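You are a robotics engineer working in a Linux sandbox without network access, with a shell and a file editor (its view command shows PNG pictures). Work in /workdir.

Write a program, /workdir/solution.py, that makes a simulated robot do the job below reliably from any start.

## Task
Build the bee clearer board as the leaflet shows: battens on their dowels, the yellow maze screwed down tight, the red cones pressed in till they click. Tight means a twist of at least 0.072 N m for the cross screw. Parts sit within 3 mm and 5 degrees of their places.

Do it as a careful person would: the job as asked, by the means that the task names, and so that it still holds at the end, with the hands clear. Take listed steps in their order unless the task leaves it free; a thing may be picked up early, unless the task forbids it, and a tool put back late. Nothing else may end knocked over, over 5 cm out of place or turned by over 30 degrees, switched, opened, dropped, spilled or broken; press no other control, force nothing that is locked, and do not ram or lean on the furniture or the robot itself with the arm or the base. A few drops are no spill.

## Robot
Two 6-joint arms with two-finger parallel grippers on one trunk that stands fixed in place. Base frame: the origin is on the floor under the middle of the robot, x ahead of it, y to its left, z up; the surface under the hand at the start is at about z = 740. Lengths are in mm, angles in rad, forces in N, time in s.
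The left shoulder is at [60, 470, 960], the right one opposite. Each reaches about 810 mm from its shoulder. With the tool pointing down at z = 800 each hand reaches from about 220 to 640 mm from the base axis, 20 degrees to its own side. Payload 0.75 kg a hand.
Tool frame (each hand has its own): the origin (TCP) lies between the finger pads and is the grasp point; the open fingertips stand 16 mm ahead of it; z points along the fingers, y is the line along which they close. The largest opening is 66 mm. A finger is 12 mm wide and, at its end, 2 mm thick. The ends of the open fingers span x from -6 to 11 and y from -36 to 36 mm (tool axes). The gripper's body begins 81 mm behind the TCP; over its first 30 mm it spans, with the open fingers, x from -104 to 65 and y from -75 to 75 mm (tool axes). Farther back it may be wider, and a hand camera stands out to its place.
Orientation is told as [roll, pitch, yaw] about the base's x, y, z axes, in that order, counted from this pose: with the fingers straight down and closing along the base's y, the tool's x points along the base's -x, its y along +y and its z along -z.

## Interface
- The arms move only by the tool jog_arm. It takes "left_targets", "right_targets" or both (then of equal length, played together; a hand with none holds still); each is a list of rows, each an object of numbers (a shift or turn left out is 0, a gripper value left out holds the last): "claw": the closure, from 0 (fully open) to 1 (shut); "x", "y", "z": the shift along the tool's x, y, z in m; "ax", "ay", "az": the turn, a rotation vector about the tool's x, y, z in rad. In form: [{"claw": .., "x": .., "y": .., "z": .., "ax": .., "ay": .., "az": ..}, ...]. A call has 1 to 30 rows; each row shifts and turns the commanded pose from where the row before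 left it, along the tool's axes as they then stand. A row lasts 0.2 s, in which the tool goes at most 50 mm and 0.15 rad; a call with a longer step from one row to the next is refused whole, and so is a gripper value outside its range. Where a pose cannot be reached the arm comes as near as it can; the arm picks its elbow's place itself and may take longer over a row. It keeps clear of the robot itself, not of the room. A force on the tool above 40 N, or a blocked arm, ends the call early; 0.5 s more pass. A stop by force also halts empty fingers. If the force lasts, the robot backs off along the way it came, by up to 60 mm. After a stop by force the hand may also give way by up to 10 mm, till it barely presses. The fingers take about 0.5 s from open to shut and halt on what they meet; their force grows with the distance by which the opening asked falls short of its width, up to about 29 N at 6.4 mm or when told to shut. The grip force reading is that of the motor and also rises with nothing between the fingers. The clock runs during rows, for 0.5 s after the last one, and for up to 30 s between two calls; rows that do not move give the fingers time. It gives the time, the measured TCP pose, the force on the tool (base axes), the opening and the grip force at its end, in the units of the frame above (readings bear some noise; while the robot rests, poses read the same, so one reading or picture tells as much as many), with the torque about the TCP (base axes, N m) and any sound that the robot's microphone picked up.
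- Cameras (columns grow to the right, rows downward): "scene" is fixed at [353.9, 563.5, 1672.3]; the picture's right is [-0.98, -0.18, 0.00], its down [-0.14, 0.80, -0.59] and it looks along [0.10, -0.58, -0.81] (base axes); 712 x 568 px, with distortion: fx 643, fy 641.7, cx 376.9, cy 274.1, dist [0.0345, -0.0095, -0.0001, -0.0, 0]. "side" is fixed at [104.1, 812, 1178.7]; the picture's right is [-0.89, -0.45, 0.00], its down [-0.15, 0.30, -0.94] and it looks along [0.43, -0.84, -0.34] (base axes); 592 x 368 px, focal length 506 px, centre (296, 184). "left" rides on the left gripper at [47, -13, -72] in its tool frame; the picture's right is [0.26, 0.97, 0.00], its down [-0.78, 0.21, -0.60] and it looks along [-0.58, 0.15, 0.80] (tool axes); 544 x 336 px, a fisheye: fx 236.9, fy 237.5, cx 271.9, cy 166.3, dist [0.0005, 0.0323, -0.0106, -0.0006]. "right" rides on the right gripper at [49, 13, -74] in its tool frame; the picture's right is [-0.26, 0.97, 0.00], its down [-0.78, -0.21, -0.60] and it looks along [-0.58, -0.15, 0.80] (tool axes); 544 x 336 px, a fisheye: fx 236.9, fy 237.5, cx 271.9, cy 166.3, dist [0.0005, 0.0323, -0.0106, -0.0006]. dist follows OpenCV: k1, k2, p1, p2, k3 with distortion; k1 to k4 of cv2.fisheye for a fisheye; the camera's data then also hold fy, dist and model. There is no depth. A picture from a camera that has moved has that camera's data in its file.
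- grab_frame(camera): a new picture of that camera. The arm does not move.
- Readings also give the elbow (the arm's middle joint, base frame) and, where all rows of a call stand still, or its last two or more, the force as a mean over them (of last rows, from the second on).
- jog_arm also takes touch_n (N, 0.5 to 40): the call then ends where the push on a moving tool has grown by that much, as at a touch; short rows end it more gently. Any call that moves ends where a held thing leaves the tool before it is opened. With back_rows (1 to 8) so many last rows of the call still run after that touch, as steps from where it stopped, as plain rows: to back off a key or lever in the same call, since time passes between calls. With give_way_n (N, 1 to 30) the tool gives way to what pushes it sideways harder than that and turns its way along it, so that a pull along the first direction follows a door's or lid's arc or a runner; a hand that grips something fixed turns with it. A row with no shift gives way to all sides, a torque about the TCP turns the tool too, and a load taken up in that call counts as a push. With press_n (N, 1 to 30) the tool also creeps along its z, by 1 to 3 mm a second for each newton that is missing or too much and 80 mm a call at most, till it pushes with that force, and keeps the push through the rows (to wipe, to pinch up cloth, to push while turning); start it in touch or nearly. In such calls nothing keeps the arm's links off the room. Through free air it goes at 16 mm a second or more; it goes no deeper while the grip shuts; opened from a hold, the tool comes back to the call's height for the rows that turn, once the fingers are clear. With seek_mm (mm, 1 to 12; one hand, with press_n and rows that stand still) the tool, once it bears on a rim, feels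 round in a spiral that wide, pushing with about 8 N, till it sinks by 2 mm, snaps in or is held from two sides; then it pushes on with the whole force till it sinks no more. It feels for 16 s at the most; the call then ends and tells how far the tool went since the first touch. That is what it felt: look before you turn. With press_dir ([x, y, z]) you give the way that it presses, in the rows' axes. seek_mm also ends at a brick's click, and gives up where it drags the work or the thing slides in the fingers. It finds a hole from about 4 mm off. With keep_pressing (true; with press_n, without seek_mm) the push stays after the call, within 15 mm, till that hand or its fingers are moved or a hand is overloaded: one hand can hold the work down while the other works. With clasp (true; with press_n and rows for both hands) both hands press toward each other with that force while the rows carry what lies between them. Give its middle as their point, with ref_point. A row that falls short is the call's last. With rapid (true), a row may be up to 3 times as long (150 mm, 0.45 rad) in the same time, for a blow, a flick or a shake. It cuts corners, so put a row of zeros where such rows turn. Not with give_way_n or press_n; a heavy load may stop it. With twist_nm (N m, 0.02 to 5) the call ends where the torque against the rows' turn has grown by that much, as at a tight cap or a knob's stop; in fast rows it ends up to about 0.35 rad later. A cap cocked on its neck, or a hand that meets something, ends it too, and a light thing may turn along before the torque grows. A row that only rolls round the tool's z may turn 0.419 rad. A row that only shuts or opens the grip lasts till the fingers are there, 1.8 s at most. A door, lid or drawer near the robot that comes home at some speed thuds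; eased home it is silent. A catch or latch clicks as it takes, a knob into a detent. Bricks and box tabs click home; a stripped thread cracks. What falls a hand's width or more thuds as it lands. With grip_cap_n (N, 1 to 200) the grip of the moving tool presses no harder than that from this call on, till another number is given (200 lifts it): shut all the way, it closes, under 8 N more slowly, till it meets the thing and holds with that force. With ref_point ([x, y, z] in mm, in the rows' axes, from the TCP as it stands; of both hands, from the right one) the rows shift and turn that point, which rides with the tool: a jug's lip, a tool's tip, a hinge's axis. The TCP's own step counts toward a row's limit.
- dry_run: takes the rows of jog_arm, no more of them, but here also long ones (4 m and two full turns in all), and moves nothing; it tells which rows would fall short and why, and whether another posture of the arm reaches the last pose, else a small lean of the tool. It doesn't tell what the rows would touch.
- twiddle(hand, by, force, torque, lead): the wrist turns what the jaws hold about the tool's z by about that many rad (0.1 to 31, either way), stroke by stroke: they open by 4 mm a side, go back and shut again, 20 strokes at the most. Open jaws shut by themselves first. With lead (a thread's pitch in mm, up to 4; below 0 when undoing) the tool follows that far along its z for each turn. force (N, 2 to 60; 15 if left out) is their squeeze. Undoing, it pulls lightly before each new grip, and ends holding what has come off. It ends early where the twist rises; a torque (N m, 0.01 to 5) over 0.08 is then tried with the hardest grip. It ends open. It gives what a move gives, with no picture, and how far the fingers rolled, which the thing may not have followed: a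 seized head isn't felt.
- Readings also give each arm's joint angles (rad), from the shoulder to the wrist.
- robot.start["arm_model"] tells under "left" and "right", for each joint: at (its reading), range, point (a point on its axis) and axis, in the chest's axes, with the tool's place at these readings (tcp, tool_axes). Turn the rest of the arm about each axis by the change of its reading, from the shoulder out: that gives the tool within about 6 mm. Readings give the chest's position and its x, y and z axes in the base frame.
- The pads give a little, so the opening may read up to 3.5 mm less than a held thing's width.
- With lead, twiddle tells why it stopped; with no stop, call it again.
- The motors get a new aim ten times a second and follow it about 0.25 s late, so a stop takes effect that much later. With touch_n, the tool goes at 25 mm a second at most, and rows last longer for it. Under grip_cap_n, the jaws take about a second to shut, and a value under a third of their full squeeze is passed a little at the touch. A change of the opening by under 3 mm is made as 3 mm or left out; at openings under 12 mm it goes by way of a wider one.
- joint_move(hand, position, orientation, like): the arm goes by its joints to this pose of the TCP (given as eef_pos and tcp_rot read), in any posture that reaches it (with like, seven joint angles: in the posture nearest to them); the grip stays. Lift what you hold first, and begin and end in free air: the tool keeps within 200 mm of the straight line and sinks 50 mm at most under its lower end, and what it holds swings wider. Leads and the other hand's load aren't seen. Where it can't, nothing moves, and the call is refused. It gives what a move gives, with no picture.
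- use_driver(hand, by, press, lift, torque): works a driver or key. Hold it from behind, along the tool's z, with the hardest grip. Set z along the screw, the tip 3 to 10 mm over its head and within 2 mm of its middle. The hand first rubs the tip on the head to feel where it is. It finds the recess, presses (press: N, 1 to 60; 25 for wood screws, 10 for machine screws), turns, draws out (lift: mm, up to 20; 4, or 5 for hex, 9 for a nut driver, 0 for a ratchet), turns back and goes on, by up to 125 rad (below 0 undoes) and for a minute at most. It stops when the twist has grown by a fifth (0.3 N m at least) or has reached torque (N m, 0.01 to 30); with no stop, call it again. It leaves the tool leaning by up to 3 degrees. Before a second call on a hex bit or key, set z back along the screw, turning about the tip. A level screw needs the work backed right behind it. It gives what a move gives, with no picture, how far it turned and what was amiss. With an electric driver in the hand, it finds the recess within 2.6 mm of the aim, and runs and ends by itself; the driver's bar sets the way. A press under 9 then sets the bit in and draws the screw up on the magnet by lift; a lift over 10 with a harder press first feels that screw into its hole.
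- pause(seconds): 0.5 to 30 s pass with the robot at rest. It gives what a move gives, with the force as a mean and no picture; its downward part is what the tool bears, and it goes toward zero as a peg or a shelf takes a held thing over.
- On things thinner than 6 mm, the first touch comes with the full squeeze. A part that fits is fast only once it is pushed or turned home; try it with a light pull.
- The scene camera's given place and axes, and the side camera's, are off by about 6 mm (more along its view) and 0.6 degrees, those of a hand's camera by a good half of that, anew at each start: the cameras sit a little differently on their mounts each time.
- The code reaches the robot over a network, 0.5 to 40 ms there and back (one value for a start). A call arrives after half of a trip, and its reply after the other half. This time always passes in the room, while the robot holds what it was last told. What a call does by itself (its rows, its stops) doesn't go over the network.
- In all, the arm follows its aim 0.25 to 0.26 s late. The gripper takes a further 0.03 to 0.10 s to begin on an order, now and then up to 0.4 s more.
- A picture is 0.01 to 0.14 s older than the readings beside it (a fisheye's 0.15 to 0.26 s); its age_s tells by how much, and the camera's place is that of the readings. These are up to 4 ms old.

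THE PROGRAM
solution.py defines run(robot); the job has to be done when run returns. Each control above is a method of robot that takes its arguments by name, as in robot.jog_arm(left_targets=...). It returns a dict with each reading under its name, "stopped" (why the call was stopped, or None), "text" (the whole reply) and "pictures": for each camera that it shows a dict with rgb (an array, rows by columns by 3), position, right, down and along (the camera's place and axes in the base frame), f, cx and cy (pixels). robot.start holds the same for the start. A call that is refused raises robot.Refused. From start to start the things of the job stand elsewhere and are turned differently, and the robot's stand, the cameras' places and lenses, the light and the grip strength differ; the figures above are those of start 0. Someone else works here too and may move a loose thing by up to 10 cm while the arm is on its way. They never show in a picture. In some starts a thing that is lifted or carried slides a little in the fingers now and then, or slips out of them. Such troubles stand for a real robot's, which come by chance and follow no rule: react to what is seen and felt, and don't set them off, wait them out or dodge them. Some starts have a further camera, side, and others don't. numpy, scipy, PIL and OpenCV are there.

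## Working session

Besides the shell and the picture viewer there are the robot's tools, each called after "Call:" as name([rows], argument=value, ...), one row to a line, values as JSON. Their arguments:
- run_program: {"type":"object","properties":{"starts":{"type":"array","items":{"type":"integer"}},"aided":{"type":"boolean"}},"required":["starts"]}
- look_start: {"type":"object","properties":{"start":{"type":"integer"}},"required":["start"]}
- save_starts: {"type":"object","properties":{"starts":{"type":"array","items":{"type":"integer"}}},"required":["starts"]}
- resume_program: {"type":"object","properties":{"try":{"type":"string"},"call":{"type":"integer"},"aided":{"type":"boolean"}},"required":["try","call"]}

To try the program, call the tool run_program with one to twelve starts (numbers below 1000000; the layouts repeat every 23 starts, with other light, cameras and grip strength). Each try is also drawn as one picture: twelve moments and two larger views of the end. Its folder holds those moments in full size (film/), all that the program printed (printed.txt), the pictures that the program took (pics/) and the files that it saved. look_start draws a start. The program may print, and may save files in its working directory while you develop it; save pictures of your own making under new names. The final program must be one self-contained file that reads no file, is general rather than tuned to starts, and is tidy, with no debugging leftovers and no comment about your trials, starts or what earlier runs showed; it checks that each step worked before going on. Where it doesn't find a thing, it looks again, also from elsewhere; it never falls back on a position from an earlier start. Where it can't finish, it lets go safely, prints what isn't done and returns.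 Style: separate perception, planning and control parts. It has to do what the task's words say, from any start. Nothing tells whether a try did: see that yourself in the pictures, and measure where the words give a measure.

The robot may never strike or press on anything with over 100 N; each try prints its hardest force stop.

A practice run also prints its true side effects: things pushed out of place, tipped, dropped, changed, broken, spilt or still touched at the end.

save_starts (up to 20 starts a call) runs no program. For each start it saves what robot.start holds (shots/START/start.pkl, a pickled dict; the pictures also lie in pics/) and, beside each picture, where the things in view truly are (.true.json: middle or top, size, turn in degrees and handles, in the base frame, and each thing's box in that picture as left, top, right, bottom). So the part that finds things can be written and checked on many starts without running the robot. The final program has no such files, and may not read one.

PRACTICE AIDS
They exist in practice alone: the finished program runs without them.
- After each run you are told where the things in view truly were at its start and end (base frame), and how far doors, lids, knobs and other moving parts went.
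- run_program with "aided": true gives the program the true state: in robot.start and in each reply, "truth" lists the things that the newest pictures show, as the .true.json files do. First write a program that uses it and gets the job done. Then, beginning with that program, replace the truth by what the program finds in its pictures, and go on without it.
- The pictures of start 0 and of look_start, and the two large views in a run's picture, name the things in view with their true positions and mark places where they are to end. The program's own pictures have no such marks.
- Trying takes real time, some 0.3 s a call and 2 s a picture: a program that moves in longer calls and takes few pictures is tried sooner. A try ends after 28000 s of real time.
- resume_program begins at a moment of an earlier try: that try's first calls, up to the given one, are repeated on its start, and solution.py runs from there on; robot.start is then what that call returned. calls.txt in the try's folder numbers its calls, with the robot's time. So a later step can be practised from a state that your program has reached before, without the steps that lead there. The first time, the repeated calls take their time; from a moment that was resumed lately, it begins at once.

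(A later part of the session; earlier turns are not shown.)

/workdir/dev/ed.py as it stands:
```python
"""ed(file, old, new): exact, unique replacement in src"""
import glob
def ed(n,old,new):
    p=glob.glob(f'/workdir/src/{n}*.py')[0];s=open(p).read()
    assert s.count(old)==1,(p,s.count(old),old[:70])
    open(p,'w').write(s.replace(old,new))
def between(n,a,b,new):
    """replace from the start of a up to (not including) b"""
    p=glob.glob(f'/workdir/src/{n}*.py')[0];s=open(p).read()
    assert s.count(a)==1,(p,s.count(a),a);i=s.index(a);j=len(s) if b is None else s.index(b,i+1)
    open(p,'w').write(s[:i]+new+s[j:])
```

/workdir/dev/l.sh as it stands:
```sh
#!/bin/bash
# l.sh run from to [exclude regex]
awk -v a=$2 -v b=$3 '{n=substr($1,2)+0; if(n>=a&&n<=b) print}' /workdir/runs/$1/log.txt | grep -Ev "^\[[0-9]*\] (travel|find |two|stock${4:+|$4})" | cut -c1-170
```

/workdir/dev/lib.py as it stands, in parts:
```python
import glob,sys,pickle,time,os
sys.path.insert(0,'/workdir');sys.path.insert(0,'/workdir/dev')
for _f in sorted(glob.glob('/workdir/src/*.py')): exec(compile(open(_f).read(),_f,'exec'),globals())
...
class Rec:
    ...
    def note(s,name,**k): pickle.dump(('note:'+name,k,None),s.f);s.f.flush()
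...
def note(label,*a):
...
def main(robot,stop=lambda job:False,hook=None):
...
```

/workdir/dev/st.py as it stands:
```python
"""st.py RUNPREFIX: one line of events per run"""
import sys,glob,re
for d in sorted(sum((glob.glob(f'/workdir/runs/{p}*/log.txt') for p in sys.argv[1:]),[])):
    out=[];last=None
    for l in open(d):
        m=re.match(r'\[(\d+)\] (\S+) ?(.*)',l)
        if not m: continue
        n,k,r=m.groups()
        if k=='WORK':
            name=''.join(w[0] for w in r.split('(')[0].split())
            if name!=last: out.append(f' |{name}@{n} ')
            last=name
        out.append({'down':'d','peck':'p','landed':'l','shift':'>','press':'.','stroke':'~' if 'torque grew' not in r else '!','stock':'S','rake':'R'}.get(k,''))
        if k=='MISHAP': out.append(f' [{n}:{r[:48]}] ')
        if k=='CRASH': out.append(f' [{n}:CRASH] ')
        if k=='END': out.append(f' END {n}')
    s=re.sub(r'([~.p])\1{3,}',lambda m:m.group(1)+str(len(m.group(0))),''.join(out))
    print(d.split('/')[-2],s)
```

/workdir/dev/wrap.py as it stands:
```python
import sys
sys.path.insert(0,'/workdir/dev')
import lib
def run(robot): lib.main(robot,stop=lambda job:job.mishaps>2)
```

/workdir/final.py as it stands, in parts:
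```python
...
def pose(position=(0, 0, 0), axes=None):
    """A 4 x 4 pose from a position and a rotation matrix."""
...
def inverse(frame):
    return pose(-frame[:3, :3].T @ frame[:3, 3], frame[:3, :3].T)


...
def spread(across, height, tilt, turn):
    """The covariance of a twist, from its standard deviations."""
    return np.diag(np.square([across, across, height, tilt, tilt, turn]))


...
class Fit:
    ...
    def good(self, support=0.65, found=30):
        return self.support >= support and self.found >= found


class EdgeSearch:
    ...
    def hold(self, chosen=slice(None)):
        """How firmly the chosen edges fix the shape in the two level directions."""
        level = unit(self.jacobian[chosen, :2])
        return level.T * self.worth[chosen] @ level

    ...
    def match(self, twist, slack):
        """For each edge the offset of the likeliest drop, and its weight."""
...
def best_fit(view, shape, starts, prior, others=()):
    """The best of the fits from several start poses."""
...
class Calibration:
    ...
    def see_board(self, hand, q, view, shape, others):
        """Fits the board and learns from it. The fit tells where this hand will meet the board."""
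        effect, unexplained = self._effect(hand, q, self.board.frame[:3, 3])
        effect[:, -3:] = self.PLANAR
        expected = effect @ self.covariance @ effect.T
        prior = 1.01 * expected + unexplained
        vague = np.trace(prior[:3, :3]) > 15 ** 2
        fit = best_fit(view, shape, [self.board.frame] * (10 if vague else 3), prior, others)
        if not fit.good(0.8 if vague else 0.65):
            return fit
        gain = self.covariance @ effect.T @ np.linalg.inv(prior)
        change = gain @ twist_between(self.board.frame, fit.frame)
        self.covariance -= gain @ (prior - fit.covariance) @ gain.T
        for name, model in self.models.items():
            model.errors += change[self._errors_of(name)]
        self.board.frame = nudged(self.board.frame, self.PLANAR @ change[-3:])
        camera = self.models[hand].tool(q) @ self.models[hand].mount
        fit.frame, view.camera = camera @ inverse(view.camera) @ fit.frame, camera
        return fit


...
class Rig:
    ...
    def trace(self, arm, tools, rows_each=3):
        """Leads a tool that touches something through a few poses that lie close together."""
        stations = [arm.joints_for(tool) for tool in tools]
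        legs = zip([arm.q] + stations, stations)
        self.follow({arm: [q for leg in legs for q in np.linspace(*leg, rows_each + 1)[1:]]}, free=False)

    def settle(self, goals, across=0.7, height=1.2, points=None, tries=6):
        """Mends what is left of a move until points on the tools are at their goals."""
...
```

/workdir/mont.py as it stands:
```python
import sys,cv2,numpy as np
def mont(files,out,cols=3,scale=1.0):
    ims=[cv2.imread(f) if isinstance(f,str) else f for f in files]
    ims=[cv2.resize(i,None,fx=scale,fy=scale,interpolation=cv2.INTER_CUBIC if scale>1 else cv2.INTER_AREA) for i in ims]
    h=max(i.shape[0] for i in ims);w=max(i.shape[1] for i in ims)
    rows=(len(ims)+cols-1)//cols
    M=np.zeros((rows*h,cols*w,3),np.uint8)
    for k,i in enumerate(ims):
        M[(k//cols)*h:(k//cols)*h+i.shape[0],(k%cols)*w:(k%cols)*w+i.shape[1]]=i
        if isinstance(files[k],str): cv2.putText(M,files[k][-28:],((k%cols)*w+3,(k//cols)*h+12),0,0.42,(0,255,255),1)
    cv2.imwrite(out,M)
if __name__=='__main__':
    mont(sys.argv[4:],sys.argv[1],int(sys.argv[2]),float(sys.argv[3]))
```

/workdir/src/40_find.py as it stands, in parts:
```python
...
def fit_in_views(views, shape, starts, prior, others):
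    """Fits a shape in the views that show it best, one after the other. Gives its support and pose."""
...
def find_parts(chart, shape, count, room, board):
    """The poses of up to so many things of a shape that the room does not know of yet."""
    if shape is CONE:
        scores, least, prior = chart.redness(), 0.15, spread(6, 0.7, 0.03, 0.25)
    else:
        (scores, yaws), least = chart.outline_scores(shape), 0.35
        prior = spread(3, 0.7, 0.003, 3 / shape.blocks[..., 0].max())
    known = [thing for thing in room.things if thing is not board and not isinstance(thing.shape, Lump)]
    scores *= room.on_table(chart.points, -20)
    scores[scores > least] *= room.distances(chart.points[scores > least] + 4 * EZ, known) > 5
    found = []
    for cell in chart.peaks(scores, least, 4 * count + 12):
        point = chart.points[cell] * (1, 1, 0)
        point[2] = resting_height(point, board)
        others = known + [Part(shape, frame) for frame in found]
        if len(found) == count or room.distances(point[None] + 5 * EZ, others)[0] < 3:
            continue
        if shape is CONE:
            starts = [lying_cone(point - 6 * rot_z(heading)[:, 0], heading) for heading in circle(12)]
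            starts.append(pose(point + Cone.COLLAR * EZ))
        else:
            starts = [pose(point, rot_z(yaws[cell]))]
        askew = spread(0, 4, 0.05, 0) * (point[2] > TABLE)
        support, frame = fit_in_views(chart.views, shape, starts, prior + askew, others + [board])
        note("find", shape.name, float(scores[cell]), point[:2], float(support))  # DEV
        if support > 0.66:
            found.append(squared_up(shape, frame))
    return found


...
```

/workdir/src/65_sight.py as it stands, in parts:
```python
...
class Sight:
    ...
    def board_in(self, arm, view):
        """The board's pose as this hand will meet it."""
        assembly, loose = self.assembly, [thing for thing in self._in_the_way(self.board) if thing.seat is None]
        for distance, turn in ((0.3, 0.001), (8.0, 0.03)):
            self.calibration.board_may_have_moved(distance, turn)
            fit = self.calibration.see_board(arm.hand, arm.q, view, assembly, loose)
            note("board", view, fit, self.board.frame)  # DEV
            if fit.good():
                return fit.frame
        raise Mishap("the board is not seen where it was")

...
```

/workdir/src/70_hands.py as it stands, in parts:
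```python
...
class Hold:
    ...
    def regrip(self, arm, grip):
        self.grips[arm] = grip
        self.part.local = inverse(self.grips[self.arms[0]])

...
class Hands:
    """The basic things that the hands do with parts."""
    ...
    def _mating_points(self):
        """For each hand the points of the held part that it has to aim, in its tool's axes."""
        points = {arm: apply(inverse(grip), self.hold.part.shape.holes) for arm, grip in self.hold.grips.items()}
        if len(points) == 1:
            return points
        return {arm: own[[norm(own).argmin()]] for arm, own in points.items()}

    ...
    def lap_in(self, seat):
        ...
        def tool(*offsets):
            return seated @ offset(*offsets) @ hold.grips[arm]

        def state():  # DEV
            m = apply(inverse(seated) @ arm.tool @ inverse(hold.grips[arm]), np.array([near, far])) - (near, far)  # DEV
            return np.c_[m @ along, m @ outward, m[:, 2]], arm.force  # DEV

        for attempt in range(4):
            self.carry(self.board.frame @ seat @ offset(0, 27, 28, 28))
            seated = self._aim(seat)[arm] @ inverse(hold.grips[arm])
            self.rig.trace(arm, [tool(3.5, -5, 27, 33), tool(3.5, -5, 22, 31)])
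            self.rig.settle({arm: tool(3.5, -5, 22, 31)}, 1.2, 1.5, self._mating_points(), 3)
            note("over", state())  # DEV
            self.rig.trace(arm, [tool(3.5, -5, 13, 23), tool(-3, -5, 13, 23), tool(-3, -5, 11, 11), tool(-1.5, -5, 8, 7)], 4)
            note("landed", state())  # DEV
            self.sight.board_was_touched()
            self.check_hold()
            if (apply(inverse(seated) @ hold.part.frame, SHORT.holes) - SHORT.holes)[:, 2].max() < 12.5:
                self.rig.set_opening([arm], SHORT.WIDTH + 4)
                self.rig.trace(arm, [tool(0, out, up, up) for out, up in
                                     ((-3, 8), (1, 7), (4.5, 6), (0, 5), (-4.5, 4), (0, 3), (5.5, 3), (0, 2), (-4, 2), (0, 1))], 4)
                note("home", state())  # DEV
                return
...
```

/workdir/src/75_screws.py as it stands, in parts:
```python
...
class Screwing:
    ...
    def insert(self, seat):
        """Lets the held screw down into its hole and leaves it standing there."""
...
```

```bash
cd /workdir && grep -h "MISHAP" runs/0[3-6]*/log.txt | sed 's/^\[[0-9]*\] //' | cut -c1-90 | sort | uniq -c | sort -rn | head -30; grep -l "left the tool\|slipped" runs/*/log.txt; cat src/60_control.py | sed -n 95,226p
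```

```text
      4 MISHAP the long batten is not seen where it was
      4 MISHAP the cone is not seen where it was
      3 MISHAP the short batten does not sit on its seat
      3 MISHAP the short batten does not go onto its dowels
      3 MISHAP the screw does not go into its hole
      3 MISHAP no screw is to be found
      3 MISHAP no maze can be taken where it lies
      2 MISHAP the screw does not come down
      2 MISHAP the board is not seen where it was
      2 MISHAP no maze is to be found
      2 MISHAP no cone is to be found
      2 MISHAP a long batten does not sit on its seat
      1 MISHAP the short batten is not seen where it was
      1 MISHAP the short batten does not go between the long ones
      1 MISHAP the screw is not seen where it was
      1 MISHAP the right hand did not see the board
      1 MISHAP the left arm cannot reach [582. 169. 790.]
      1 MISHAP the left arm cannot reach [448.  47. 778.]
      1 MISHAP the left arm cannot reach [448.  43. 781.]
      1 MISHAP the fingers did not close on the screw
      1 MISHAP the cone does not go onto its seat
      1 MISHAP the cone cannot be taken where it lies
      1 MISHAP stopped in row 27 (right hand): the held thing left the tool; the commanded pose is
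      1 MISHAP no long batten can be taken where it lies
      1 MISHAP a long batten has left its seat
runs/034_start0/log.txt
runs/055_start48/log.txt
runs/061_start80/log.txt
runs/061_start83/log.txt
runs/061_start91/log.txt

class Mishap(Exception):
    """A step went otherwise than planned; it may be tried again."""


class Rig:
    """Moves the arms, alone or together, and takes their pictures."""

    ROW_SHIFT, ROW_TURN, ROWS = 36.0, 0.11, 30

    def __init__(self, robot):
        self.robot = robot
        self.arms = {hand: Arm(hand, robot.start) for hand in HANDS}
        self.fixed_cameras = [camera for camera in robot.start["pictures"] if camera not in HANDS]
        self.reply, self.clicked = robot.start, False

    def call(self, control, **arguments):
        try:
            self.reply = getattr(self.robot, control)(**arguments)
        except self.robot.Refused as refusal:
            raise Mishap(f"a move was refused: {refusal}") from refusal
        for arm in self.arms.values():
            arm.read(self.reply)
        self.clicked |= bool(re.search("heard: .*(snap|click)", self.reply["text"]))
        for sound in re.findall("heard: .*", self.reply["text"]): note("HEARD", sound)  # DEV
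        return self.reply

    def send(self, aims, openings=(), **options):
        """Leads commands through aims; openings are pairs (row, mm). Returns why that was stopped, or None."""
        for first in range(0, len(next(iter(aims.values()))), self.ROWS):
            chunks = {arm: own[first:first + self.ROWS] for arm, own in aims.items()}
            targets = {arm.hand + "_targets": arm.rows_for(chunk) for arm, chunk in chunks.items()}
            for rows, (index, opening) in itertools.product(targets.values(), openings):
                if first <= index < first + self.ROWS:
                    rows[index - first]["claw"] = 1 - opening / Fingers.WIDEST
            reply = self.call("jog_arm", **targets, **options)
            stopped = reply["stopped"] or "".join(re.findall(".*out of reach.*", reply["text"]))
            for arm, chunk in chunks.items():
                arm.aim = chunk[-1]
                if stopped:
                    arm.rest_here()
            if stopped:
                return stopped
        return None

    def follow(self, paths, free=True, opening=None, **options):
        """Leads arms along joint paths of equal length; free says that nothing is in the way."""
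        before, headings, aims = {arm: arm.q for arm in paths}, {}, {}
        for arm, path in paths.items():
            aims[arm], headings[arm] = arm.commands_for(path)
        lead_in = int(np.ceil(max(
            self._rows_needed([arm.kinematics.forward(q) for q in (arm.aim, own[0])]) / 1.2
            for arm, own in aims.items())))
        aims = {arm: list(np.linspace(arm.aim, own[0], lead_in + 1)[1:-1]) + own + own[-1:]
                for arm, own in aims.items()}
        stopped = self.send(aims, [] if opening is None else [(0, opening)], **options)
        if stopped:
            raise Mishap(stopped)
        for arm in paths if free else ():
            arm.learn_lag(before[arm], headings[arm])

    def _fractions(self, length, speed):
        """Eased fractions of a way that is so many full rows long."""
        count = int(np.ceil(length / speed)) + (2 if length > 0.15 else 0)
        steps = np.minimum(np.minimum(np.arange(count) + 0.5, np.arange(count)[::-1] + 0.5), 2.0)
        return np.cumsum(steps) / steps.sum() if count else np.ones(1)

    def _rows_needed(self, poses):
        twists = np.array([twist_between(a, b) for a, b in zip(poses, poses[1:])])
        return len(twists) * max(norm(twists[:, :3]).max() / self.ROW_SHIFT,
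                                 norm(twists[:, 3:]).max() / self.ROW_TURN)

    def _joint_paths(self, legs, speed):
        """Paths of equal length for legs (from, to) of each arm."""
        length = max(max(self._rows_needed([arm.kinematics.forward(q) for q in np.linspace(*leg, 9)]),
                         np.abs(leg[1] - leg[0]).max() / 0.2) for arm, leg in legs.items())
        fractions = self._fractions(length, speed)
        return {arm: [a + f * (b - a) for f in fractions] for arm, (a, b) in legs.items()}

    def swing(self, goals, speed=1.0, **options):
        """Moves arms by their joints to the given angles."""
        self.follow(self._joint_paths({arm: (arm.q, goal) for arm, goal in goals.items()}, speed), **options)

    def swing_through(self, arm, stations, speed=1.0, **options):
        legs = zip([arm.q] + stations, stations)
        self.follow({arm: [q for leg in legs for q in self._joint_paths({arm: leg}, speed)[arm]]}, **options)

    def glide(self, goals, speed=1.0, **options):
        """Moves tools in straight lines to the given poses; two of them keep their distance."""
        length = max(self._rows_needed([arm.tool, goal]) for arm, goal in goals.items())
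        start, end = (np.mean([tool[:3, 3] for tool in tools], 0)
                      for tools in ([arm.tool for arm in goals], goals.values()))
        paths = {}
        for arm, goal in goals.items():
            tool = arm.tool
            turn = twist_between(tool, goal)[3:]
            lever, last_lever = tool[:3, 3] - start, rot(-turn) @ (goal[:3, 3] - end)
            paths[arm] = [arm.joints_for(pose(
                start + f * (end - start) + rot(f * turn) @ (lever + f * (last_lever - lever)),
                rot(f * turn) @ tool[:3, :3])) for f in self._fractions(length, speed)]
        self.follow(paths, **options)

    def trace(self, arm, tools, rows_each=3):
        """Leads a tool that touches something through a few poses that lie close together."""
        stations = [arm.joints_for(tool) for tool in tools]
        legs = zip([arm.q] + stations, stations)
        self.follow({arm: [q for leg in legs for q in np.linspace(*leg, rows_each + 1)[1:]]}, free=False)

    def settle(self, goals, across=0.7, height=1.2, points=None, tries=6):
        """Mends what is left of a move until points on the tools are at their goals."""
        points = points or dict.fromkeys(goals, [Fingers.TIP * EZ])
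        for _ in range(tries):
            misses = {arm: arm.misses(goal, points[arm]) for arm, goal in goals.items()}
            off = [arm for arm, miss in misses.items()
                   if norm(miss[:, :2]).max() > across or abs(miss[:, 2].mean()) > height]
            if not off:
                return
            self.swing({arm: arm.correction(goals[arm], points[arm]) for arm in off})

    def set_opening(self, arms, opening, **options):
        """Takes the push off the joints, then moves the fingers."""
        for arm in arms:
            arm.lag = arm.usual_lag
        self.send({arm: [arm.q + arm.lag] * 4 for arm in arms}, [(2, opening)], **options)

    def picture(self, camera):
        return self.robot.grab_frame(camera=camera)["pictures"][camera]

    def look(self, arm):
        view = View(self.picture(arm.hand), arm.tool @ arm.model.mount)
        view.hide_fingers(arm.tool, arm.opening)
        return view
```

```bash
cd /workdir && grep -n "left the tool\|slipped" runs/061_start80/log.txt runs/061_start83/log.txt runs/061_start91/log.txt | cut -c1-170; grep -h HEARD runs/06[1]*/log.txt runs/05[45]*/log.txt | sed 's/^\[[0-9]*\] //' | cut -c1-60 | sort | uniq -c; python - <<'E'
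import re,glob
# slides: held fits with large changes
for d in sorted(glob.glob('/workdir/runs/061*/log.txt')+glob.glob('/workdir/runs/055*/log.txt')+glob.glob('/workdir/runs/054*/log.txt')):
    held=False;out=[]
    for l in open(d):
        m=re.match(r'\[(\d+)\] (.*)',l)
        if not m: continue
        n,r=m.groups()
        if r.startswith('shut'): held=True
        if r.startswith(('put','home','in ','CK','press')): held=False
        m=re.match(r'(long batten|short batten|maze|cone|screw) #\d+ (\S+) (\d+) \S+ \((.*)\)',r)
        if m and held:
            v=list(map(float,m.group(4).split()))
            if sum(x*x for x in v[:3])**.5>3.5 and float(m.group(2))>0.85: out.append(f'{n}:{m.group(1)[:5]}({v[0]:.0f},{v[1]:.0f},{v[2]:.0f})')
    print(d.split('/')[-2],' '.join(out)[:200])
E
```

```text
runs/061_start80/log.txt:387:[524] stroke 1.72 0.00 stopped in row 5 (right hand): the held thing left the tool; the comma
runs/061_start80/log.txt:390:[532] stroke 0.84 0.00 stopped in row 3 (right hand): the held thing left the tool; the comma
runs/061_start83/log.txt:293:[368] stroke 2.27 0.00 stopped in row 6 (right hand): the held thing left the tool; the comma
runs/061_start91/log.txt:320:[375] stroke 0.79 0.00 stopped in row 3 (right hand): the held thing left the tool; the comma
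     56 HEARD heard: snap
      2 HEARD heard: thud
054_start47 
054_start49 
054_start51 
054_start53 54:long (0,-2,-5) 780:cone(-1,-2,-3)
054_start58 
054_start65 
055_start48 
055_start52 739:cone(4,0,-0)
055_start54 
055_start55 859:cone(3,1,1)
055_start56 296:screw(-0,-1,4) 754:cone(-1,2,3)
055_start62 
061_start80 
061_start82 592:cone(3,6,1)
061_start83 720:cone(-0,4,2)
061_start84 772:cone(-0,4,2)
061_start86 
061_start87 
061_start89 748:cone(0,6,2)
061_start91 108:long (-3,-1,3)
```

```bash
cd /workdir && python - <<'E'
import sys;sys.path.insert(0,'/workdir/dev')
from ed import *
ed('35','''        """Fits the board and learns from it. The fit tells where this hand will meet the board."""
''','''        """Fits the board and learns from it. Tells where this hand will meet the board, or None."""
''')
between('35','''        vague = np.trace(prior[:3, :3]) > 15 ** 2''','''        gain = ''','''        doubt = np.sqrt(np.trace(prior[:3, :3]))
        fit = best_fit(view, shape, [self.board.frame] * (10 if doubt > 15 else 3), prior, others)
        note("board", view, fit, self.board.frame)  # DEV
        if not fit.good(0.8 if doubt > 15 else 0.55 if doubt < 6 and fit.weakest > 0.45 else 0.65):
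            return None
''')
ed('35','''        fit.frame, view.camera = camera @ inverse(view.camera) @ fit.frame, camera
        return fit
''','''        frame, view.camera = camera @ inverse(view.camera) @ fit.frame, camera
        return frame
''')
ed('65','''            fit = self.calibration.see_board(arm.hand, arm.q, view, assembly, loose)
            note("board", view, fit, self.board.frame)  # DEV
            if fit.good():
                return fit.frame
''','''            frame = self.calibration.see_board(arm.hand, arm.q, view, assembly, loose)
            if frame is not None:
                return frame
''')
ed('40','''        askew = spread(0, 4, 0.05, 0) * (point[2] > TABLE)
        support, frame = fit_in_views(chart.views, shape, starts, prior + askew, others + [board])
''','''        support, frame = fit_in_views(chart.views, shape, starts, prior, others + [board])
        if support < 0.8 and point[2] > TABLE:
            askew = fit_in_views(chart.views, shape, starts, prior + spread(0, 5, 0.05, 0), others + [board])
            if askew[0] > support and askew[1][2, 3] > point[2] - 2:
                support, frame = askew
''')
ed('70','''            self.rig.trace(arm, [tool(3.5, -5, 27, 33), tool(3.5, -5, 22, 31)])
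            self.rig.settle({arm: tool(3.5, -5, 22, 31)}, 1.2, 1.5, self._mating_points(), 3)
''','''            play = 3.5 + 4 * attempt
            self.rig.trace(arm, [tool(play, -5, 27, 33), tool(play, -5, 22, 31)])
            self.rig.settle({arm: tool(play, -5, 22, 31)}, 1.2, 1.5, self._mating_points(), 3)
''')
ed('70','''            self.rig.trace(arm, [tool(3.5, -5, 13, 23), tool(-3, -5, 13, 23), tool(-3, -5, 11, 11), tool(-1.5, -5, 8, 7)], 4)
''','''            back = 0.5 - play
            self.rig.trace(arm, [tool(play, -5, 13, 23), tool(back, -5, 13, 23), tool(back, -5, 11, 11),
                                 tool(back / 2, -5, 8, 7)], 4)
''')
E
grep -n "see_board" src/* dev/*.py | cut -c1-120; cat > solution.py <<'E'
import sys
sys.path.insert(0,'/workdir/dev')
import lib
from lib import *
def hook(job):
    take=Hands.take;N=[0]
    def wrong(s,part,grips):
        take(s,part,grips)
        if N[0]==0:
            N[0]=1;arm=s.hold.arms[0];s.hold.regrip(arm,pose(SH*EX)@s.hold.grips[arm]);s.sight.held=lambda *a:None
    Hands.take=wrong
SH=9
def run(robot):
    lib.main(robot,stop=lambda job:job.mishaps>2 or any(p.seat is not None for p in job.room.of(lib.SHORT)),hook=hook)
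E
sed -i 's/^SH=9/SH=-9/' solution.py; cp solution.py dev/hook_slide.py
```

```text
src/35_calib.py:102:    def see_board(self, hand, q, view, shape, others):
src/65_sight.py:38:            frame = self.calibration.see_board(arm.hand, arm.q, view, assembly, loose)
dev/t14.py:15:        f=cal.see_board(h,q,v,BOARD,[]);v.fit=f;v.h=h;views.append(v)
```

Call:
resume_program(try="runs/061_start82", call=165)

```text
start 82: the program ran to its end; ended at 318 s after 32 calls; force stops 0; side effects: none; picture: runs/062_start82/film.png
truly, at the start (base frame, mm): clearer board middle [575.0, -118.0, 753.0], turned -89.0 degrees; long batten middle [365.0, -18.0, 749.0], turned -90.0 degrees; short batten middle [553.0, 179.0, 749.0], turned -1.0 degrees; long batten middle [413.0, -89.0, 749.0], turned 89.0 degrees; short batten middle [526.0, 234.0, 749.0], turned 2.0 degrees; escape maze middle [557.0, -454.0, 745.0], turned -8.0 degrees; escape cone middle [684.0, 280.0, 752.0], turned -101.0 degrees; escape cone middle [430.0, 322.0, 752.0], turned 148.0 degrees; escape cone middle [367.0, -511.0, 752.0], turned -47.0 degrees; escape cone middle [400.0, -386.0, 752.0], turned -18.0 degrees; cross screw middle [667.0, -458.0, 754.0], turned -90.0 degrees; stubby screwdriver middle [495.0, -550.0, 756.0], turned 31.0 degrees
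truly, at the end (base frame, mm): clearer board middle [396.0, -99.0, 753.0], turned -87.0 degrees; long batten middle [492.0, -95.0, 758.0], turned -87.0 degrees; short batten middle [553.0, 179.0, 749.0], turned -1.0 degrees; long batten middle [301.0, -104.0, 758.0], turned 93.0 degrees; short batten middle [385.0, 150.0, 758.0], turned 3.0 degrees; escape maze middle [557.0, -454.0, 745.0], turned -8.0 degrees; escape cone middle [684.0, 280.0, 752.0], turned -101.0 degrees; escape cone middle [430.0, 322.0, 752.0], turned 148.0 degrees; escape cone middle [367.0, -511.0, 752.0], turned -47.0 degrees; escape cone middle [387.0, -437.0, 752.0], turned -81.0 degrees; cross screw middle [667.0, -458.0, 754.0], turned -90.0 degrees; stubby screwdriver middle [495.0, -550.0, 756.0], turned 31.0 degrees; scrap tray middle [545.0, 450.0, 751.0], turned -90.0 degrees
CRASH k');job.rig.robot=r
                                       ~~~~^^^^^^^^^^^^^^^^^^^^^^
  File "/workdir/dev/lib.py", line 54, in dump
    with open(path,'wb') as f: P(f).dump(o)
                               ~~~~~~~~~^^^
AttributeError: Can't get local object 'hook.<locals>.wrong.<locals>.<lambda>'
```

```bash
cd /workdir && bash dev/l.sh 062_start82 165 200 | cut -c1-130 | head -24
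```

```text
[165] CK t=258 cpu=1 wall=0
[165] WORK left short batten (526.7 230.0 739.8)
[165] fit left 0.00 9.92
[168] short batten #1 1.00 108 w0.94 (-0.8 0.6 0.3 -0.9 0.1 -2.9)
[170] reached (0.3 0.3 0.4 3.2 1.4 0.8)
[171] shut 18.80 27.70
[174] board #2 1.00 105 w0.99 (-0.2 -0.1 -0.5 1.0 1.5 -0.1)
[176] over (2.8 -4.5 22.2 2.6 -5.6 30.0) (-1.9 0.6 -1.2)
[177] landed (1.7 -5.2 13.9 1.7 -6.8 15.4) (-5.0 4.4 9.4)
[180] board #3 0.98 102 w0.95 (0.2 0.0 -0.0 -0.1 0.2 -0.6)
[181] over (7.2 -5.3 21.6 7.0 -4.2 29.6) (-1.1 0.9 1.9)
[182] landed (-1.8 -9.1 14.1 -1.8 -8.9 14.2) (-6.0 3.4 10.9)
[185] board #4 1.00 105 w0.99 (-2.6 0.5 -0.0 -0.1 0.5 11.9)
[188] over (11.7 -4.8 21.6 11.4 -4.3 31.7) (0.3 -0.5 -1.7)
[189] landed (-5.2 -6.0 8.8 -5.2 -5.7 9.0) (-4.1 4.1 2.7)
[192] home (1.2 -0.4 2.7 1.2 -0.7 3.6) (2.9 -3.8 -1.9)
[196] board #5 0.95 181 w0.92 (-6.0 0.3 0.2 -2.7 -2.4 31.4)
[196] short batten #6 0.92 105 w0.91 (0.3 -0.0 0.4 3.8 5.9 0.4)
[196] sits short batten (0.1 0.2)
[197] CRASH Traceback (most recent call last):
[197] END t=318 cpu=3 wall=73
```

```bash
cd /workdir && sed -i 's/mishaps>2/mishaps>4/' dev/wrap.py && cp dev/wrap.py solution.py && rm -f runs/05[0-3]*/log.pkl runs/0[0-4]*/moves.pkl; df -h /workdir | tail -1; du -sh runs
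```

```text
/dev/vda        252G  7.8G   74G  10% /
4.9G	runs
```

Call:
run_program(starts=[70,71,72,81,85,88,109,76])

```text
start 70: the program ran to its end; ended at 890 s after 596 calls; force stops 0; side effects: none; picture: runs/063_start70/film.png
truly, at the start (base frame, mm): clearer board middle [529.0, -199.0, 753.0], turned -90.0 degrees; long batten middle [285.0, -198.0, 749.0], turned -89.0 degrees; short batten middle [519.0, 97.0, 749.0], turned -3.0 degrees; long batten middle [363.0, -132.0, 749.0], turned -92.0 degrees; short batten middle [394.0, 252.0, 749.0], turned 13.0 degrees; escape maze middle [490.0, -505.0, 745.0], turned 0.0 degrees; escape cone middle [407.0, 173.0, 752.0], turned -38.0 degrees; escape cone middle [284.0, 114.0, 752.0], turned 133.0 degrees; escape cone middle [288.0, -565.0, 752.0], turned -94.0 degrees; escape cone middle [354.0, -526.0, 752.0], turned -176.0 degrees; stubby screwdriver middle [492.0, -575.0, 756.0], turned -4.0 degrees
truly, at the end (base frame, mm): clearer board middle [390.0, -118.0, 753.0], turned -91.0 degrees; long batten middle [485.0, -119.0, 758.0], turned -91.0 degrees; short batten middle [387.0, -368.0, 758.0], turned 179.0 degrees; long batten middle [295.0, -117.0, 758.0], turned -91.0 degrees; short batten middle [393.0, 132.0, 758.0], turned -1.0 degrees; escape maze middle [390.0, -118.0, 754.0], turned 89.0 degrees; escape cone middle [407.0, 173.0, 752.0], turned -38.0 degrees; escape cone middle [529.0, 229.0, 752.0], turned -130.0 degrees; escape cone middle [288.0, -565.0, 752.0], turned -94.0 degrees; escape cone middle [354.0, -526.0, 752.0], turned -176.0 degrees; cross screw middle [379.0, -163.0, 762.0], turned 124.0 degrees; cross screw middle [389.0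, -188.0, 758.0], turned -68.0 degrees; scrap tray middle [495.0, 400.0, 751.0], turned -90.0 degrees; stubby screwdriver middle [492.0, -575.0, 756.0], turned -4.0 degrees
Mishap: the screw does not go into its hole.
Mishap: no screw is to be found.
Mishap: no screw is to be found.
Mishap: no screw is to be found.
Mishap: no screw is to be found.
stopped

start 71: the program ran to its end; ended at 1321 s after 764 calls; force stops 0; side effects: none; picture: runs/063_start71/film.png
truly, at the start (base frame, mm): clearer board middle [643.0, -78.0, 753.0], turned -95.0 degrees; long batten middle [411.0, -155.0, 749.0], turned -90.0 degrees; short batten middle [592.0, 222.0, 749.0], turned 0.0 degrees; long batten middle [470.0, -93.0, 749.0], turned -93.0 degrees; short batten middle [584.0, 285.0, 749.0], turned 165.0 degrees; escape maze middle [581.0, -430.0, 745.0], turned -11.0 degrees; escape cone middle [625.0, 386.0, 752.0], turned -9.0 degrees; escape cone middle [406.0, 224.0, 752.0], turned -110.0 degrees; escape cone middle [447.0, -448.0, 752.0], turned 152.0 degrees; escape cone middle [419.0, -530.0, 752.0], turned 67.0 degrees; cross screw middle [717.0, -408.0, 754.0], turned -90.0 degrees
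truly, at the end (base frame, mm): clearer board middle [432.0, 3.0, 753.0], turned -90.0 degrees; long batten middle [527.0, 4.0, 758.0], turned -90.0 degrees; short batten middle [433.0, -246.0, 758.0], turned -180.0 degrees; long batten middle [337.0, 4.0, 758.0], turned -90.0 degrees; short batten middle [431.0, 254.0, 758.0], turned -180.0 degrees; escape maze middle [432.0, 3.0, 754.0], turned 90.0 degrees; escape cone middle [470.0, 174.0, 769.0], turned 10.0 degrees; escape cone middle [394.0, 173.0, 769.0], turned 46.0 degrees; escape cone middle [471.0, -166.0, 769.0], turned -47.0 degrees; escape cone middle [395.0, -167.0, 769.0], turned 36.0 degrees; cross screw middle [432.0, -67.0, 753.0], turned 30.0 degrees; cross screw middle [432.0, 73.0, 753.0], turned -83.0 degrees; stubby screwdriver middle [553.0, -515.0, 756.0], turned -2.0 degrees; scrap tray middle [595.0, 500.0, 751.0], turned -90.0 degrees
The board is built.

start 72: the program ran to its end; ended at 1355 s after 797 calls; force stops 0; side effects: none; picture: runs/063_start72/film.png
truly, at the start (base frame, mm): clearer board middle [576.0, -89.0, 753.0], turned -98.0 degrees; long batten middle [343.0, -114.0, 749.0], turned -94.0 degrees; short batten middle [613.0, 277.0, 749.0], turned 179.0 degrees; long batten middle [401.0, -125.0, 749.0], turned -89.0 degrees; short batten middle [548.0, 225.0, 749.0], turned 2.0 degrees; escape maze middle [520.0, -426.0, 745.0], turned -15.0 degrees; escape cone middle [398.0, 328.0, 752.0], turned -56.0 degrees; escape cone middle [398.0, 236.0, 752.0], turned 88.0 degrees; escape cone middle [357.0, -493.0, 752.0], turned -130.0 degrees; escape cone middle [764.0, -463.0, 752.0], turned -170.0 degrees; stubby screwdriver middle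 [586.0, -550.0, 756.0], turned 32.0 degrees
truly, at the end (base frame, mm): clearer board middle [395.0, -98.0, 753.0], turned -91.0 degrees; long batten middle [490.0, -100.0, 758.0], turned -91.0 degrees; short batten middle [389.0, -348.0, 758.0], turned -1.0 degrees; long batten middle [300.0, -96.0, 758.0], turned -91.0 degrees; short batten middle [400.0, 152.0, 758.0], turned -1.0 degrees; escape maze middle [395.0, -98.0, 754.0], turned 89.0 degrees; escape cone middle [360.0, 73.0, 769.0], turned -26.0 degrees; escape cone middle [436.0, 71.0, 769.0], turned 21.0 degrees; escape cone middle [429.0, -269.0, 769.0], turned -120.0 degrees; escape cone middle [353.0, -267.0, 769.0], turned -55.0 degrees; cross screw middle [393.0, -168.0, 753.0], turned -42.0 degrees; cross screw middle [396.0, -28.0, 753.0], turned -150.0 degrees; scrap tray middle [545.0, 450.0, 751.0], turned -90.0 degrees; roof board middle [505.0, 685.0, 845.0], turned -30.0 degrees; stubby screwdriver middle [586.0, -550.0, 756.0], turned 32.0 degrees; nest board middle [505.0, 685.0, 829.0], turned -30.0 degrees
The board is built.

start 81: the program ran to its end; ended at 1321 s after 766 calls; force stops 0; side effects: none; picture: runs/063_start81/film.png
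truly, at the start (base frame, mm): clearer board middle [548.0, -142.0, 753.0], turned -93.0 degrees; long batten middle [345.0, -77.0, 749.0], turned -87.0 degrees; short batten middle [609.0, 326.0, 749.0], turned 6.0 degrees; long batten middle [400.0, -135.0, 749.0], turned -90.0 degrees; short batten middle [507.0, 151.0, 749.0], turned -179.0 degrees; escape maze middle [540.0, -455.0, 745.0], turned 0.0 degrees; escape cone middle [471.0, 258.0, 752.0], turned 78.0 degrees; escape cone middle [358.0, 387.0, 752.0], turned 170.0 degrees; escape cone middle [457.0, -557.0, 752.0], turned -79.0 degrees; escape cone middle [352.0, -490.0, 752.0], turned -88.0 degrees; cross screw middle [667.0, -458.0, 754.0], turned -90.0 degrees; cross screw middle [667.0, -502.0, 754.0], turned -90.0 degrees
truly, at the end (base frame, mm): clearer board middle [405.0, -107.0, 753.0], turned -89.0 degrees; long batten middle [500.0, -105.0, 758.0], turned -89.0 degrees; short batten middle [410.0, -357.0, 758.0], turned -179.0 degrees; long batten middle [309.0, -109.0, 758.0], turned -89.0 degrees; short batten middle [399.0, 143.0, 758.0], turned -179.0 degrees; escape maze middle [405.0, -108.0, 754.0], turned 92.0 degrees; escape cone middle [439.0, 64.0, 769.0], turned 151.0 degrees; escape cone middle [363.0, 62.0, 769.0], turned 106.0 degrees; escape cone middle [370.0, -278.0, 769.0], turned 62.0 degrees; escape cone middle [446.0, -276.0, 769.0], turned 34.0 degrees; cross screw middle [406.0, -177.0, 753.0], turned -176.0 degrees; cross screw middle [403.0, -37.0, 753.0], turned -141.0 degrees; wing nut middle [476.0, 635.0, 862.0], turned -30.0 degrees; scrap tray middle [545.0, 450.0, 751.0], turned -90.0 degrees; roof board middle [505.0, 685.0, 845.0], turned -30.0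 degrees; nest board middle [505.0, 685.0, 829.0], turned -30.0 degrees
The board is built.

start 85: the program ran to its end; ended at 1438 s after 843 calls; force stops 0; side effects: none; picture: runs/063_start85/film.png
truly, at the start (base frame, mm): clearer board middle [539.0, -126.0, 753.0], turned -92.0 degrees; long batten middle [283.0, -146.0, 749.0], turned -91.0 degrees; short batten middle [545.0, 183.0, 749.0], turned 3.0 degrees; long batten middle [351.0, -59.0, 749.0], turned -91.0 degrees; short batten middle [526.0, 243.0, 749.0], turned -1.0 degrees; escape maze middle [749.0, -454.0, 745.0], turned -82.0 degrees; escape cone middle [544.0, 312.0, 752.0], turned -76.0 degrees; escape cone middle [319.0, 365.0, 752.0], turned 102.0 degrees; escape cone middle [521.0, -567.0, 752.0], turned -126.0 degrees; escape cone middle [295.0, -551.0, 752.0], turned -122.0 degrees; stubby screwdriver middle [477.0, -459.0, 756.0], turned -24.0 degrees; leaflet middle [796.0, -104.0, 873.0], turned -86.0 degrees
truly, at the end (base frame, mm): clearer board middle [384.0, -117.0, 753.0], turned -91.0 degrees; long batten middle [479.0, -119.0, 758.0], turned -91.0 degrees; short batten middle [389.0, 131.0, 763.0], turned 0.0 degrees; long batten middle [289.0, -115.0, 758.0], turned -91.0 degrees; short batten middle [380.0, -367.0, 758.0], turned 179.0 degrees; escape maze middle [384.0, -117.0, 754.0], turned -91.0 degrees; escape cone middle [425.0, 52.0, 769.0], turned 131.0 degrees; escape cone middle [349.0, 53.0, 769.0], turned -115.0 degrees; escape cone middle [343.0, -287.0, 769.0], turned -165.0 degrees; escape cone middle [419.0, -288.0, 769.0], turned -133.0 degrees; cross screw middle [383.0, -187.0, 753.0], turned -3.0 degrees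; cross screw middle [386.0, -47.0, 753.0], turned -22.0 degrees; stubby screwdriver middle [477.0, -459.0, 756.0], turned -24.0 degrees; wing nut middle [426.0, 635.0, 862.0], turned -30.0 degrees; scrap tray middle [495.0, 450.0, 751.0], turned -90.0 degrees; roof board middle [455.0, 685.0, 845.0], turned -30.0 degrees
The board is built.

start 88: the program ran to its end; ended at 1353 s after 786 calls; force stops 0; side effects: none; picture: runs/063_start88/film.png
truly, at the start (base frame, mm): clearer board middle [557.0, -132.0, 753.0], turned -96.0 degrees; long batten middle [333.0, -101.0, 749.0], turned -88.0 degrees; short batten middle [566.0, 177.0, 749.0], turned -5.0 degrees; long batten middle [383.0, -176.0, 749.0], turned -89.0 degrees; short batten middle [706.0, 252.0, 749.0], turned -168.0 degrees; escape maze middle [544.0, -447.0, 745.0], turned -178.0 degrees; escape cone middle [396.0, 320.0, 752.0], turned 156.0 degrees; escape cone middle [356.0, 204.0, 752.0], turned -42.0 degrees; escape cone middle [546.0, -586.0, 752.0], turned 139.0 degrees; escape cone middle [371.0, -556.0, 752.0], turned -160.0 degrees; cross screw middle [667.0, -502.0, 754.0], turned -90.0 degrees; stubby screwdriver middle [517.0, -531.0, 756.0], turned 0.0 degrees
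truly, at the end (base frame, mm): clearer board middle [400.0, -111.0, 753.0], turned -89.0 degrees; long batten middle [495.0, -110.0, 758.0], turned -89.0 degrees; short batten middle [397.0, 139.0, 758.0], turned 1.0 degrees; long batten middle [305.0, -112.0, 758.0], turned -89.0 degrees; short batten middle [403.0, -361.0, 758.0], turned 1.0 degrees; escape maze middle [400.0, -111.0, 754.0], turned -89.0 degrees; escape cone middle [360.0, 58.0, 769.0], turned 179.0 degrees; escape cone middle [436.0, 59.0, 769.0], turned -92.0 degrees; escape cone middle [364.0, -282.0, 769.0], turned 64.0 degrees; escape cone middle [440.0, -281.0, 769.0], turned 61.0 degrees; cross screw middle [401.0, -181.0, 753.0], turned 17.0 degrees; cross screw middle [399.0, -41.0, 753.0], turned -114.0 degrees; wing nut middle [476.0, 635.0, 862.0], turned -30.0 degrees; stubby screwdriver middle [517.0, -531.0, 756.0], turned 0.0 degrees; scrap tray middle [545.0, 450.0, 751.0], turned -90.0 degrees; roof board middle [505.0, 685.0, 845.0], turned -30.0 degrees
The board is built.

start 109: the program ran to its end; ended at 1428 s after 775 calls; force stops 0; side effects: none; picture: runs/063_start109/film.png
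truly, at the start (base frame, mm): clearer board middle [610.0, -84.0, 753.0], turned -93.0 degrees; long batten middle [404.0, -16.0, 749.0], turned -88.0 degrees; short batten middle [563.0, 226.0, 749.0], turned -4.0 degrees; long batten middle [450.0, -85.0, 749.0], turned -90.0 degrees; short batten middle [627.0, 282.0, 749.0], turned -3.0 degrees; escape maze middle [543.0, -413.0, 745.0], turned 5.0 degrees; escape cone middle [491.0, 373.0, 752.0], turned 104.0 degrees; escape cone middle [609.0, 355.0, 752.0], turned 16.0 degrees; escape cone middle [404.0, -397.0, 752.0], turned -156.0 degrees; escape cone middle [406.0, -476.0, 752.0], turned -155.0 degrees; cross screw middle [717.0, -408.0, 754.0], turned -90.0 degrees; cross screw middle [717.0, -452.0, 754.0], turned -90.0 degrees; stubby screwdriver middle [524.0, -507.0, 756.0], turned -17.0 degrees
truly, at the end (base frame, mm): clearer board middle [436.0, -9.0, 753.0], turned -91.0 degrees; long batten middle [531.0, -11.0, 758.0], turned -91.0 degrees; short batten middle [439.0, 241.0, 758.0], turned 179.0 degrees; long batten middle [341.0, -7.0, 758.0], turned -91.0 degrees; short batten middle [433.0, -259.0, 758.0], turned 179.0 degrees; escape maze middle [436.0, -9.0, 754.0], turned 89.0 degrees; escape cone middle [476.0, 160.0, 769.0], turned -102.0 degrees; escape cone middle [400.0, 161.0, 769.0], turned -119.0 degrees; escape cone middle [472.0, -180.0, 769.0], turned -103.0 degrees; escape cone middle [396.0, -179.0, 769.0], turned 38.0 degrees; cross screw middle [435.0, -79.0, 753.0], turned 20.0 degrees; cross screw middle [437.0, 61.0, 753.0], turned -63.0 degrees; stubby screwdriver middle [524.0, -507.0, 756.0], turned -17.0 degrees; wing nut middle [526.0, 685.0, 862.0],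 turned -30.0 degrees; scrap tray middle [595.0, 500.0, 751.0], turned -90.0 degrees; roof board middle [555.0, 735.0, 845.0], turned -30.0 degrees
The board is built.

start 76: the program ran to its end; ended at 1382 s after 809 calls; force stops 0; side effects: none; picture: runs/063_start76/film.png
truly, at the start (base frame, mm): clearer board middle [606.0, -136.0, 753.0], turned -93.0 degrees; long batten middle [330.0, -155.0, 749.0], turned -89.0 degrees; short batten middle [557.0, 170.0, 749.0], turned 0.0 degrees; long batten middle [411.0, -127.0, 749.0], turned -98.0 degrees; short batten middle [593.0, 233.0, 749.0], turned 11.0 degrees; escape maze middle [488.0, -468.0, 745.0], turned -17.0 degrees; escape cone middle [525.0, 324.0, 752.0], turned -15.0 degrees; escape cone middle [387.0, 299.0, 752.0], turned -170.0 degrees; escape cone middle [363.0, -470.0, 752.0], turned 119.0 degrees; escape cone middle [379.0, -594.0, 752.0], turned 52.0 degrees; cross screw middle [667.0, -458.0, 754.0], turned -90.0 degrees; cross screw middle [667.0, -502.0, 754.0], turned -90.0 degrees; stubby screwdriver middle [547.0, -559.0, 756.0], turned 6.0 degrees
truly, at the end (base frame, mm): clearer board middle [392.0, -125.0, 753.0], turned -90.0 degrees; long batten middle [487.0, -125.0, 758.0], turned -90.0 degrees; short batten middle [393.0, 125.0, 758.0], turned 0.0 degrees; long batten middle [298.0, -126.0, 758.0], turned -90.0 degrees; short batten middle [393.0, -375.0, 758.0], turned -180.0 degrees; escape maze middle [392.0, -125.0, 754.0], turned 90.0 degrees; escape cone middle [354.0, 45.0, 769.0], turned -11.0 degrees; escape cone middle [430.0, 45.0, 769.0], turned -47.0 degrees; escape cone middle [430.0, -295.0, 769.0], turned 170.0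 degrees; escape cone middle [354.0, -295.0, 769.0], turned -19.0 degrees; cross screw middle [392.0, -195.0, 753.0], turned -148.0 degrees; cross screw middle [392.0, -55.0, 753.0], turned -87.0 degrees; scrap tray middle [545.0, 450.0, 751.0], turned -90.0 degrees; stubby screwdriver middle [547.0, -559.0, 756.0], turned 6.0 degrees; roof board middle [505.0, 685.0, 845.0], turned -30.0 degrees; nest board middle [505.0, 685.0, 829.0], turned -30.0 degrees
The board is built.
```

```bash
cd /workdir; python dev/st.py 063; grep -n "sits short\|landed\|home\|over" runs/063_start85/log.txt | cut -c1-130 | head -30
```

```text
063_start109 S |nlb@45 pd>> |flb@123 pd |lsb@159 l |rsb@182 >l |m@225 pd |rs@250 pdd |ls@273 ppdd~7!~14!~6 |c2@543 >> |c3@573 > |c4@588 >pd.. |c2@627 >pd.. |c3@667 >>pd.. |c1@725 >pd.. END 775
063_start70 S |nlb@45 pd>>> |flb@137 pd |lsb@173 l |rsb@195 >l |m@231 pd |rs@256 p24 [455:the screw does not go into its hole] Spdd [509:no screw is to be found] S [538:no screw is to be found] S [566:no screw is to be found] S [594:no screw is to be found]  END 596
063_start71 S |nlb@45 pd>>> |flb@144 pd |lsb@179 l |rsb@204 >l |m@243 pdpd |rs@275 pppdd |ls@318 pdd~8!~14!~6 |c1@580 pd... |c2@604 >>pd. |c4@666 >pd.5 |c3@707 >>pd... END 764
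063_start72 S |nlb@45 pd> |flb@118 pd |lsb@155 l |rsb@175 >l |m@212 pd |rs@238 p4dd |ls@294 pdd~9!~15!~6 |c2@597 >pd.. |c3@638 >> |c4@666 pd. |c1@690 >pd... |c3@731 >>pd.. END 797
063_start76 S |nlb@49 pd> |flb@118 pd |lsb@153 l |rsb@174 >l |m@210 pd |rs@236 pdd |ls@262 p5dd~8!~14!~6 |c3@563 >> |c4@588 pdpdpd. |c2@635 >>pd.. |c3@689 >>pd.4 |c1@746 >>pd.. END 809
063_start81 S |nlb@45 pd>> |flb@126 pd |lsb@161 l |rsb@185 >l |m@221 pd |rs@248 pdd |ls@278 pdd~8!~14!~6 |c2@561 >pd.. |c3@601 > |c4@622 >pd.. |c3@657 >>pd... |c1@715 >pd.. END 766
063_start85 S |nlb@46 pd> |flb@108 pd |lsb@144 l |rsb@168 >l |m@208 RSpd |rs@268 p4dd |ls@323 pdd~9!~16!~6 |c3@604 > |c4@623 >pdpd.. |c1@671 >>pd.. |c2@724 >>pd.. |c3@774 >>pd... END 843
063_start88 S |nlb@45 pd> |flb@116 pd |lsb@155 l |rsb@175 >l |m@213 pdpd |rs@251 pppdd |ls@292 pppdd~8!~14!~6 |c1@557 >> |c2@585 pd.. |c3@613 > |c4@630 >pdpd.. |c1@677 >pd.. |c3@720 >>pd... END 786
80:[68] home (-0.8 0.2 0.6) (-0.5 0.1 -0.5) (-3.4 3.8 6.3) (-6.1 -1.5 5.8)
132:[135] home (0.1 0.2 0.3) (0.0 0.1 -0.8) (0.0 1.4 6.2) (0.4 0.6 3.6)
154:[159] over (3.5 -4.4 21.3 3.3 -4.7 30.5) (-0.8 1.6 -0.2)
155:[160] landed (0.8 -4.3 7.8 0.8 -4.6 8.4) (-3.4 3.6 2.5)
156:[163] home (2.4 -2.0 4.2 2.4 -2.2 5.6) (2.0 -4.5 -2.5)
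160:[167] sits short batten (0.3 0.7)
182:[199] over (3.9 -4.2 22.2 3.7 -5.2 31.5) (0.6 -0.8 -1.5)
183:[200] landed (-1.0 -4.2 9.5 -1.0 -3.6 9.4) (-2.4 -0.7 0.9)
184:[203] home (0.0 0.9 2.3 0.0 0.2 1.8) (-1.6 0.7 1.2)
188:[207] sits short batten (0.1 0.1)
244:[263] home (0.7 -0.6 -0.3 0.8 -0.6 -0.2) (5.0 6.6 8.4)
616:[836] sits short batten (2.6 4.8)
620:[838] sits short batten (0.1 0.4)
625:[841] sits short batten (0.1 0.1)
```

```bash
cd /workdir && grep -n "WORK.*screw\|MISHAP" runs/063_start70/log.txt | head; awk '/WORK left screw/{p=1} p' runs/063_start70/log.txt | grep -v "\] board #\|travel\|\] maze #" | cut -c1-120 | head -70
```

```text
227:[256] WORK right screw (622.2 -509.9 759.6)
317:[455] MISHAP the screw does not go into its hole
353:[487] WORK right screw (622.3 -553.9 759.6)
369:[509] MISHAP no screw is to be found
406:[538] MISHAP no screw is to be found
443:[566] MISHAP no screw is to be found
478:[594] MISHAP no screw is to be found
```

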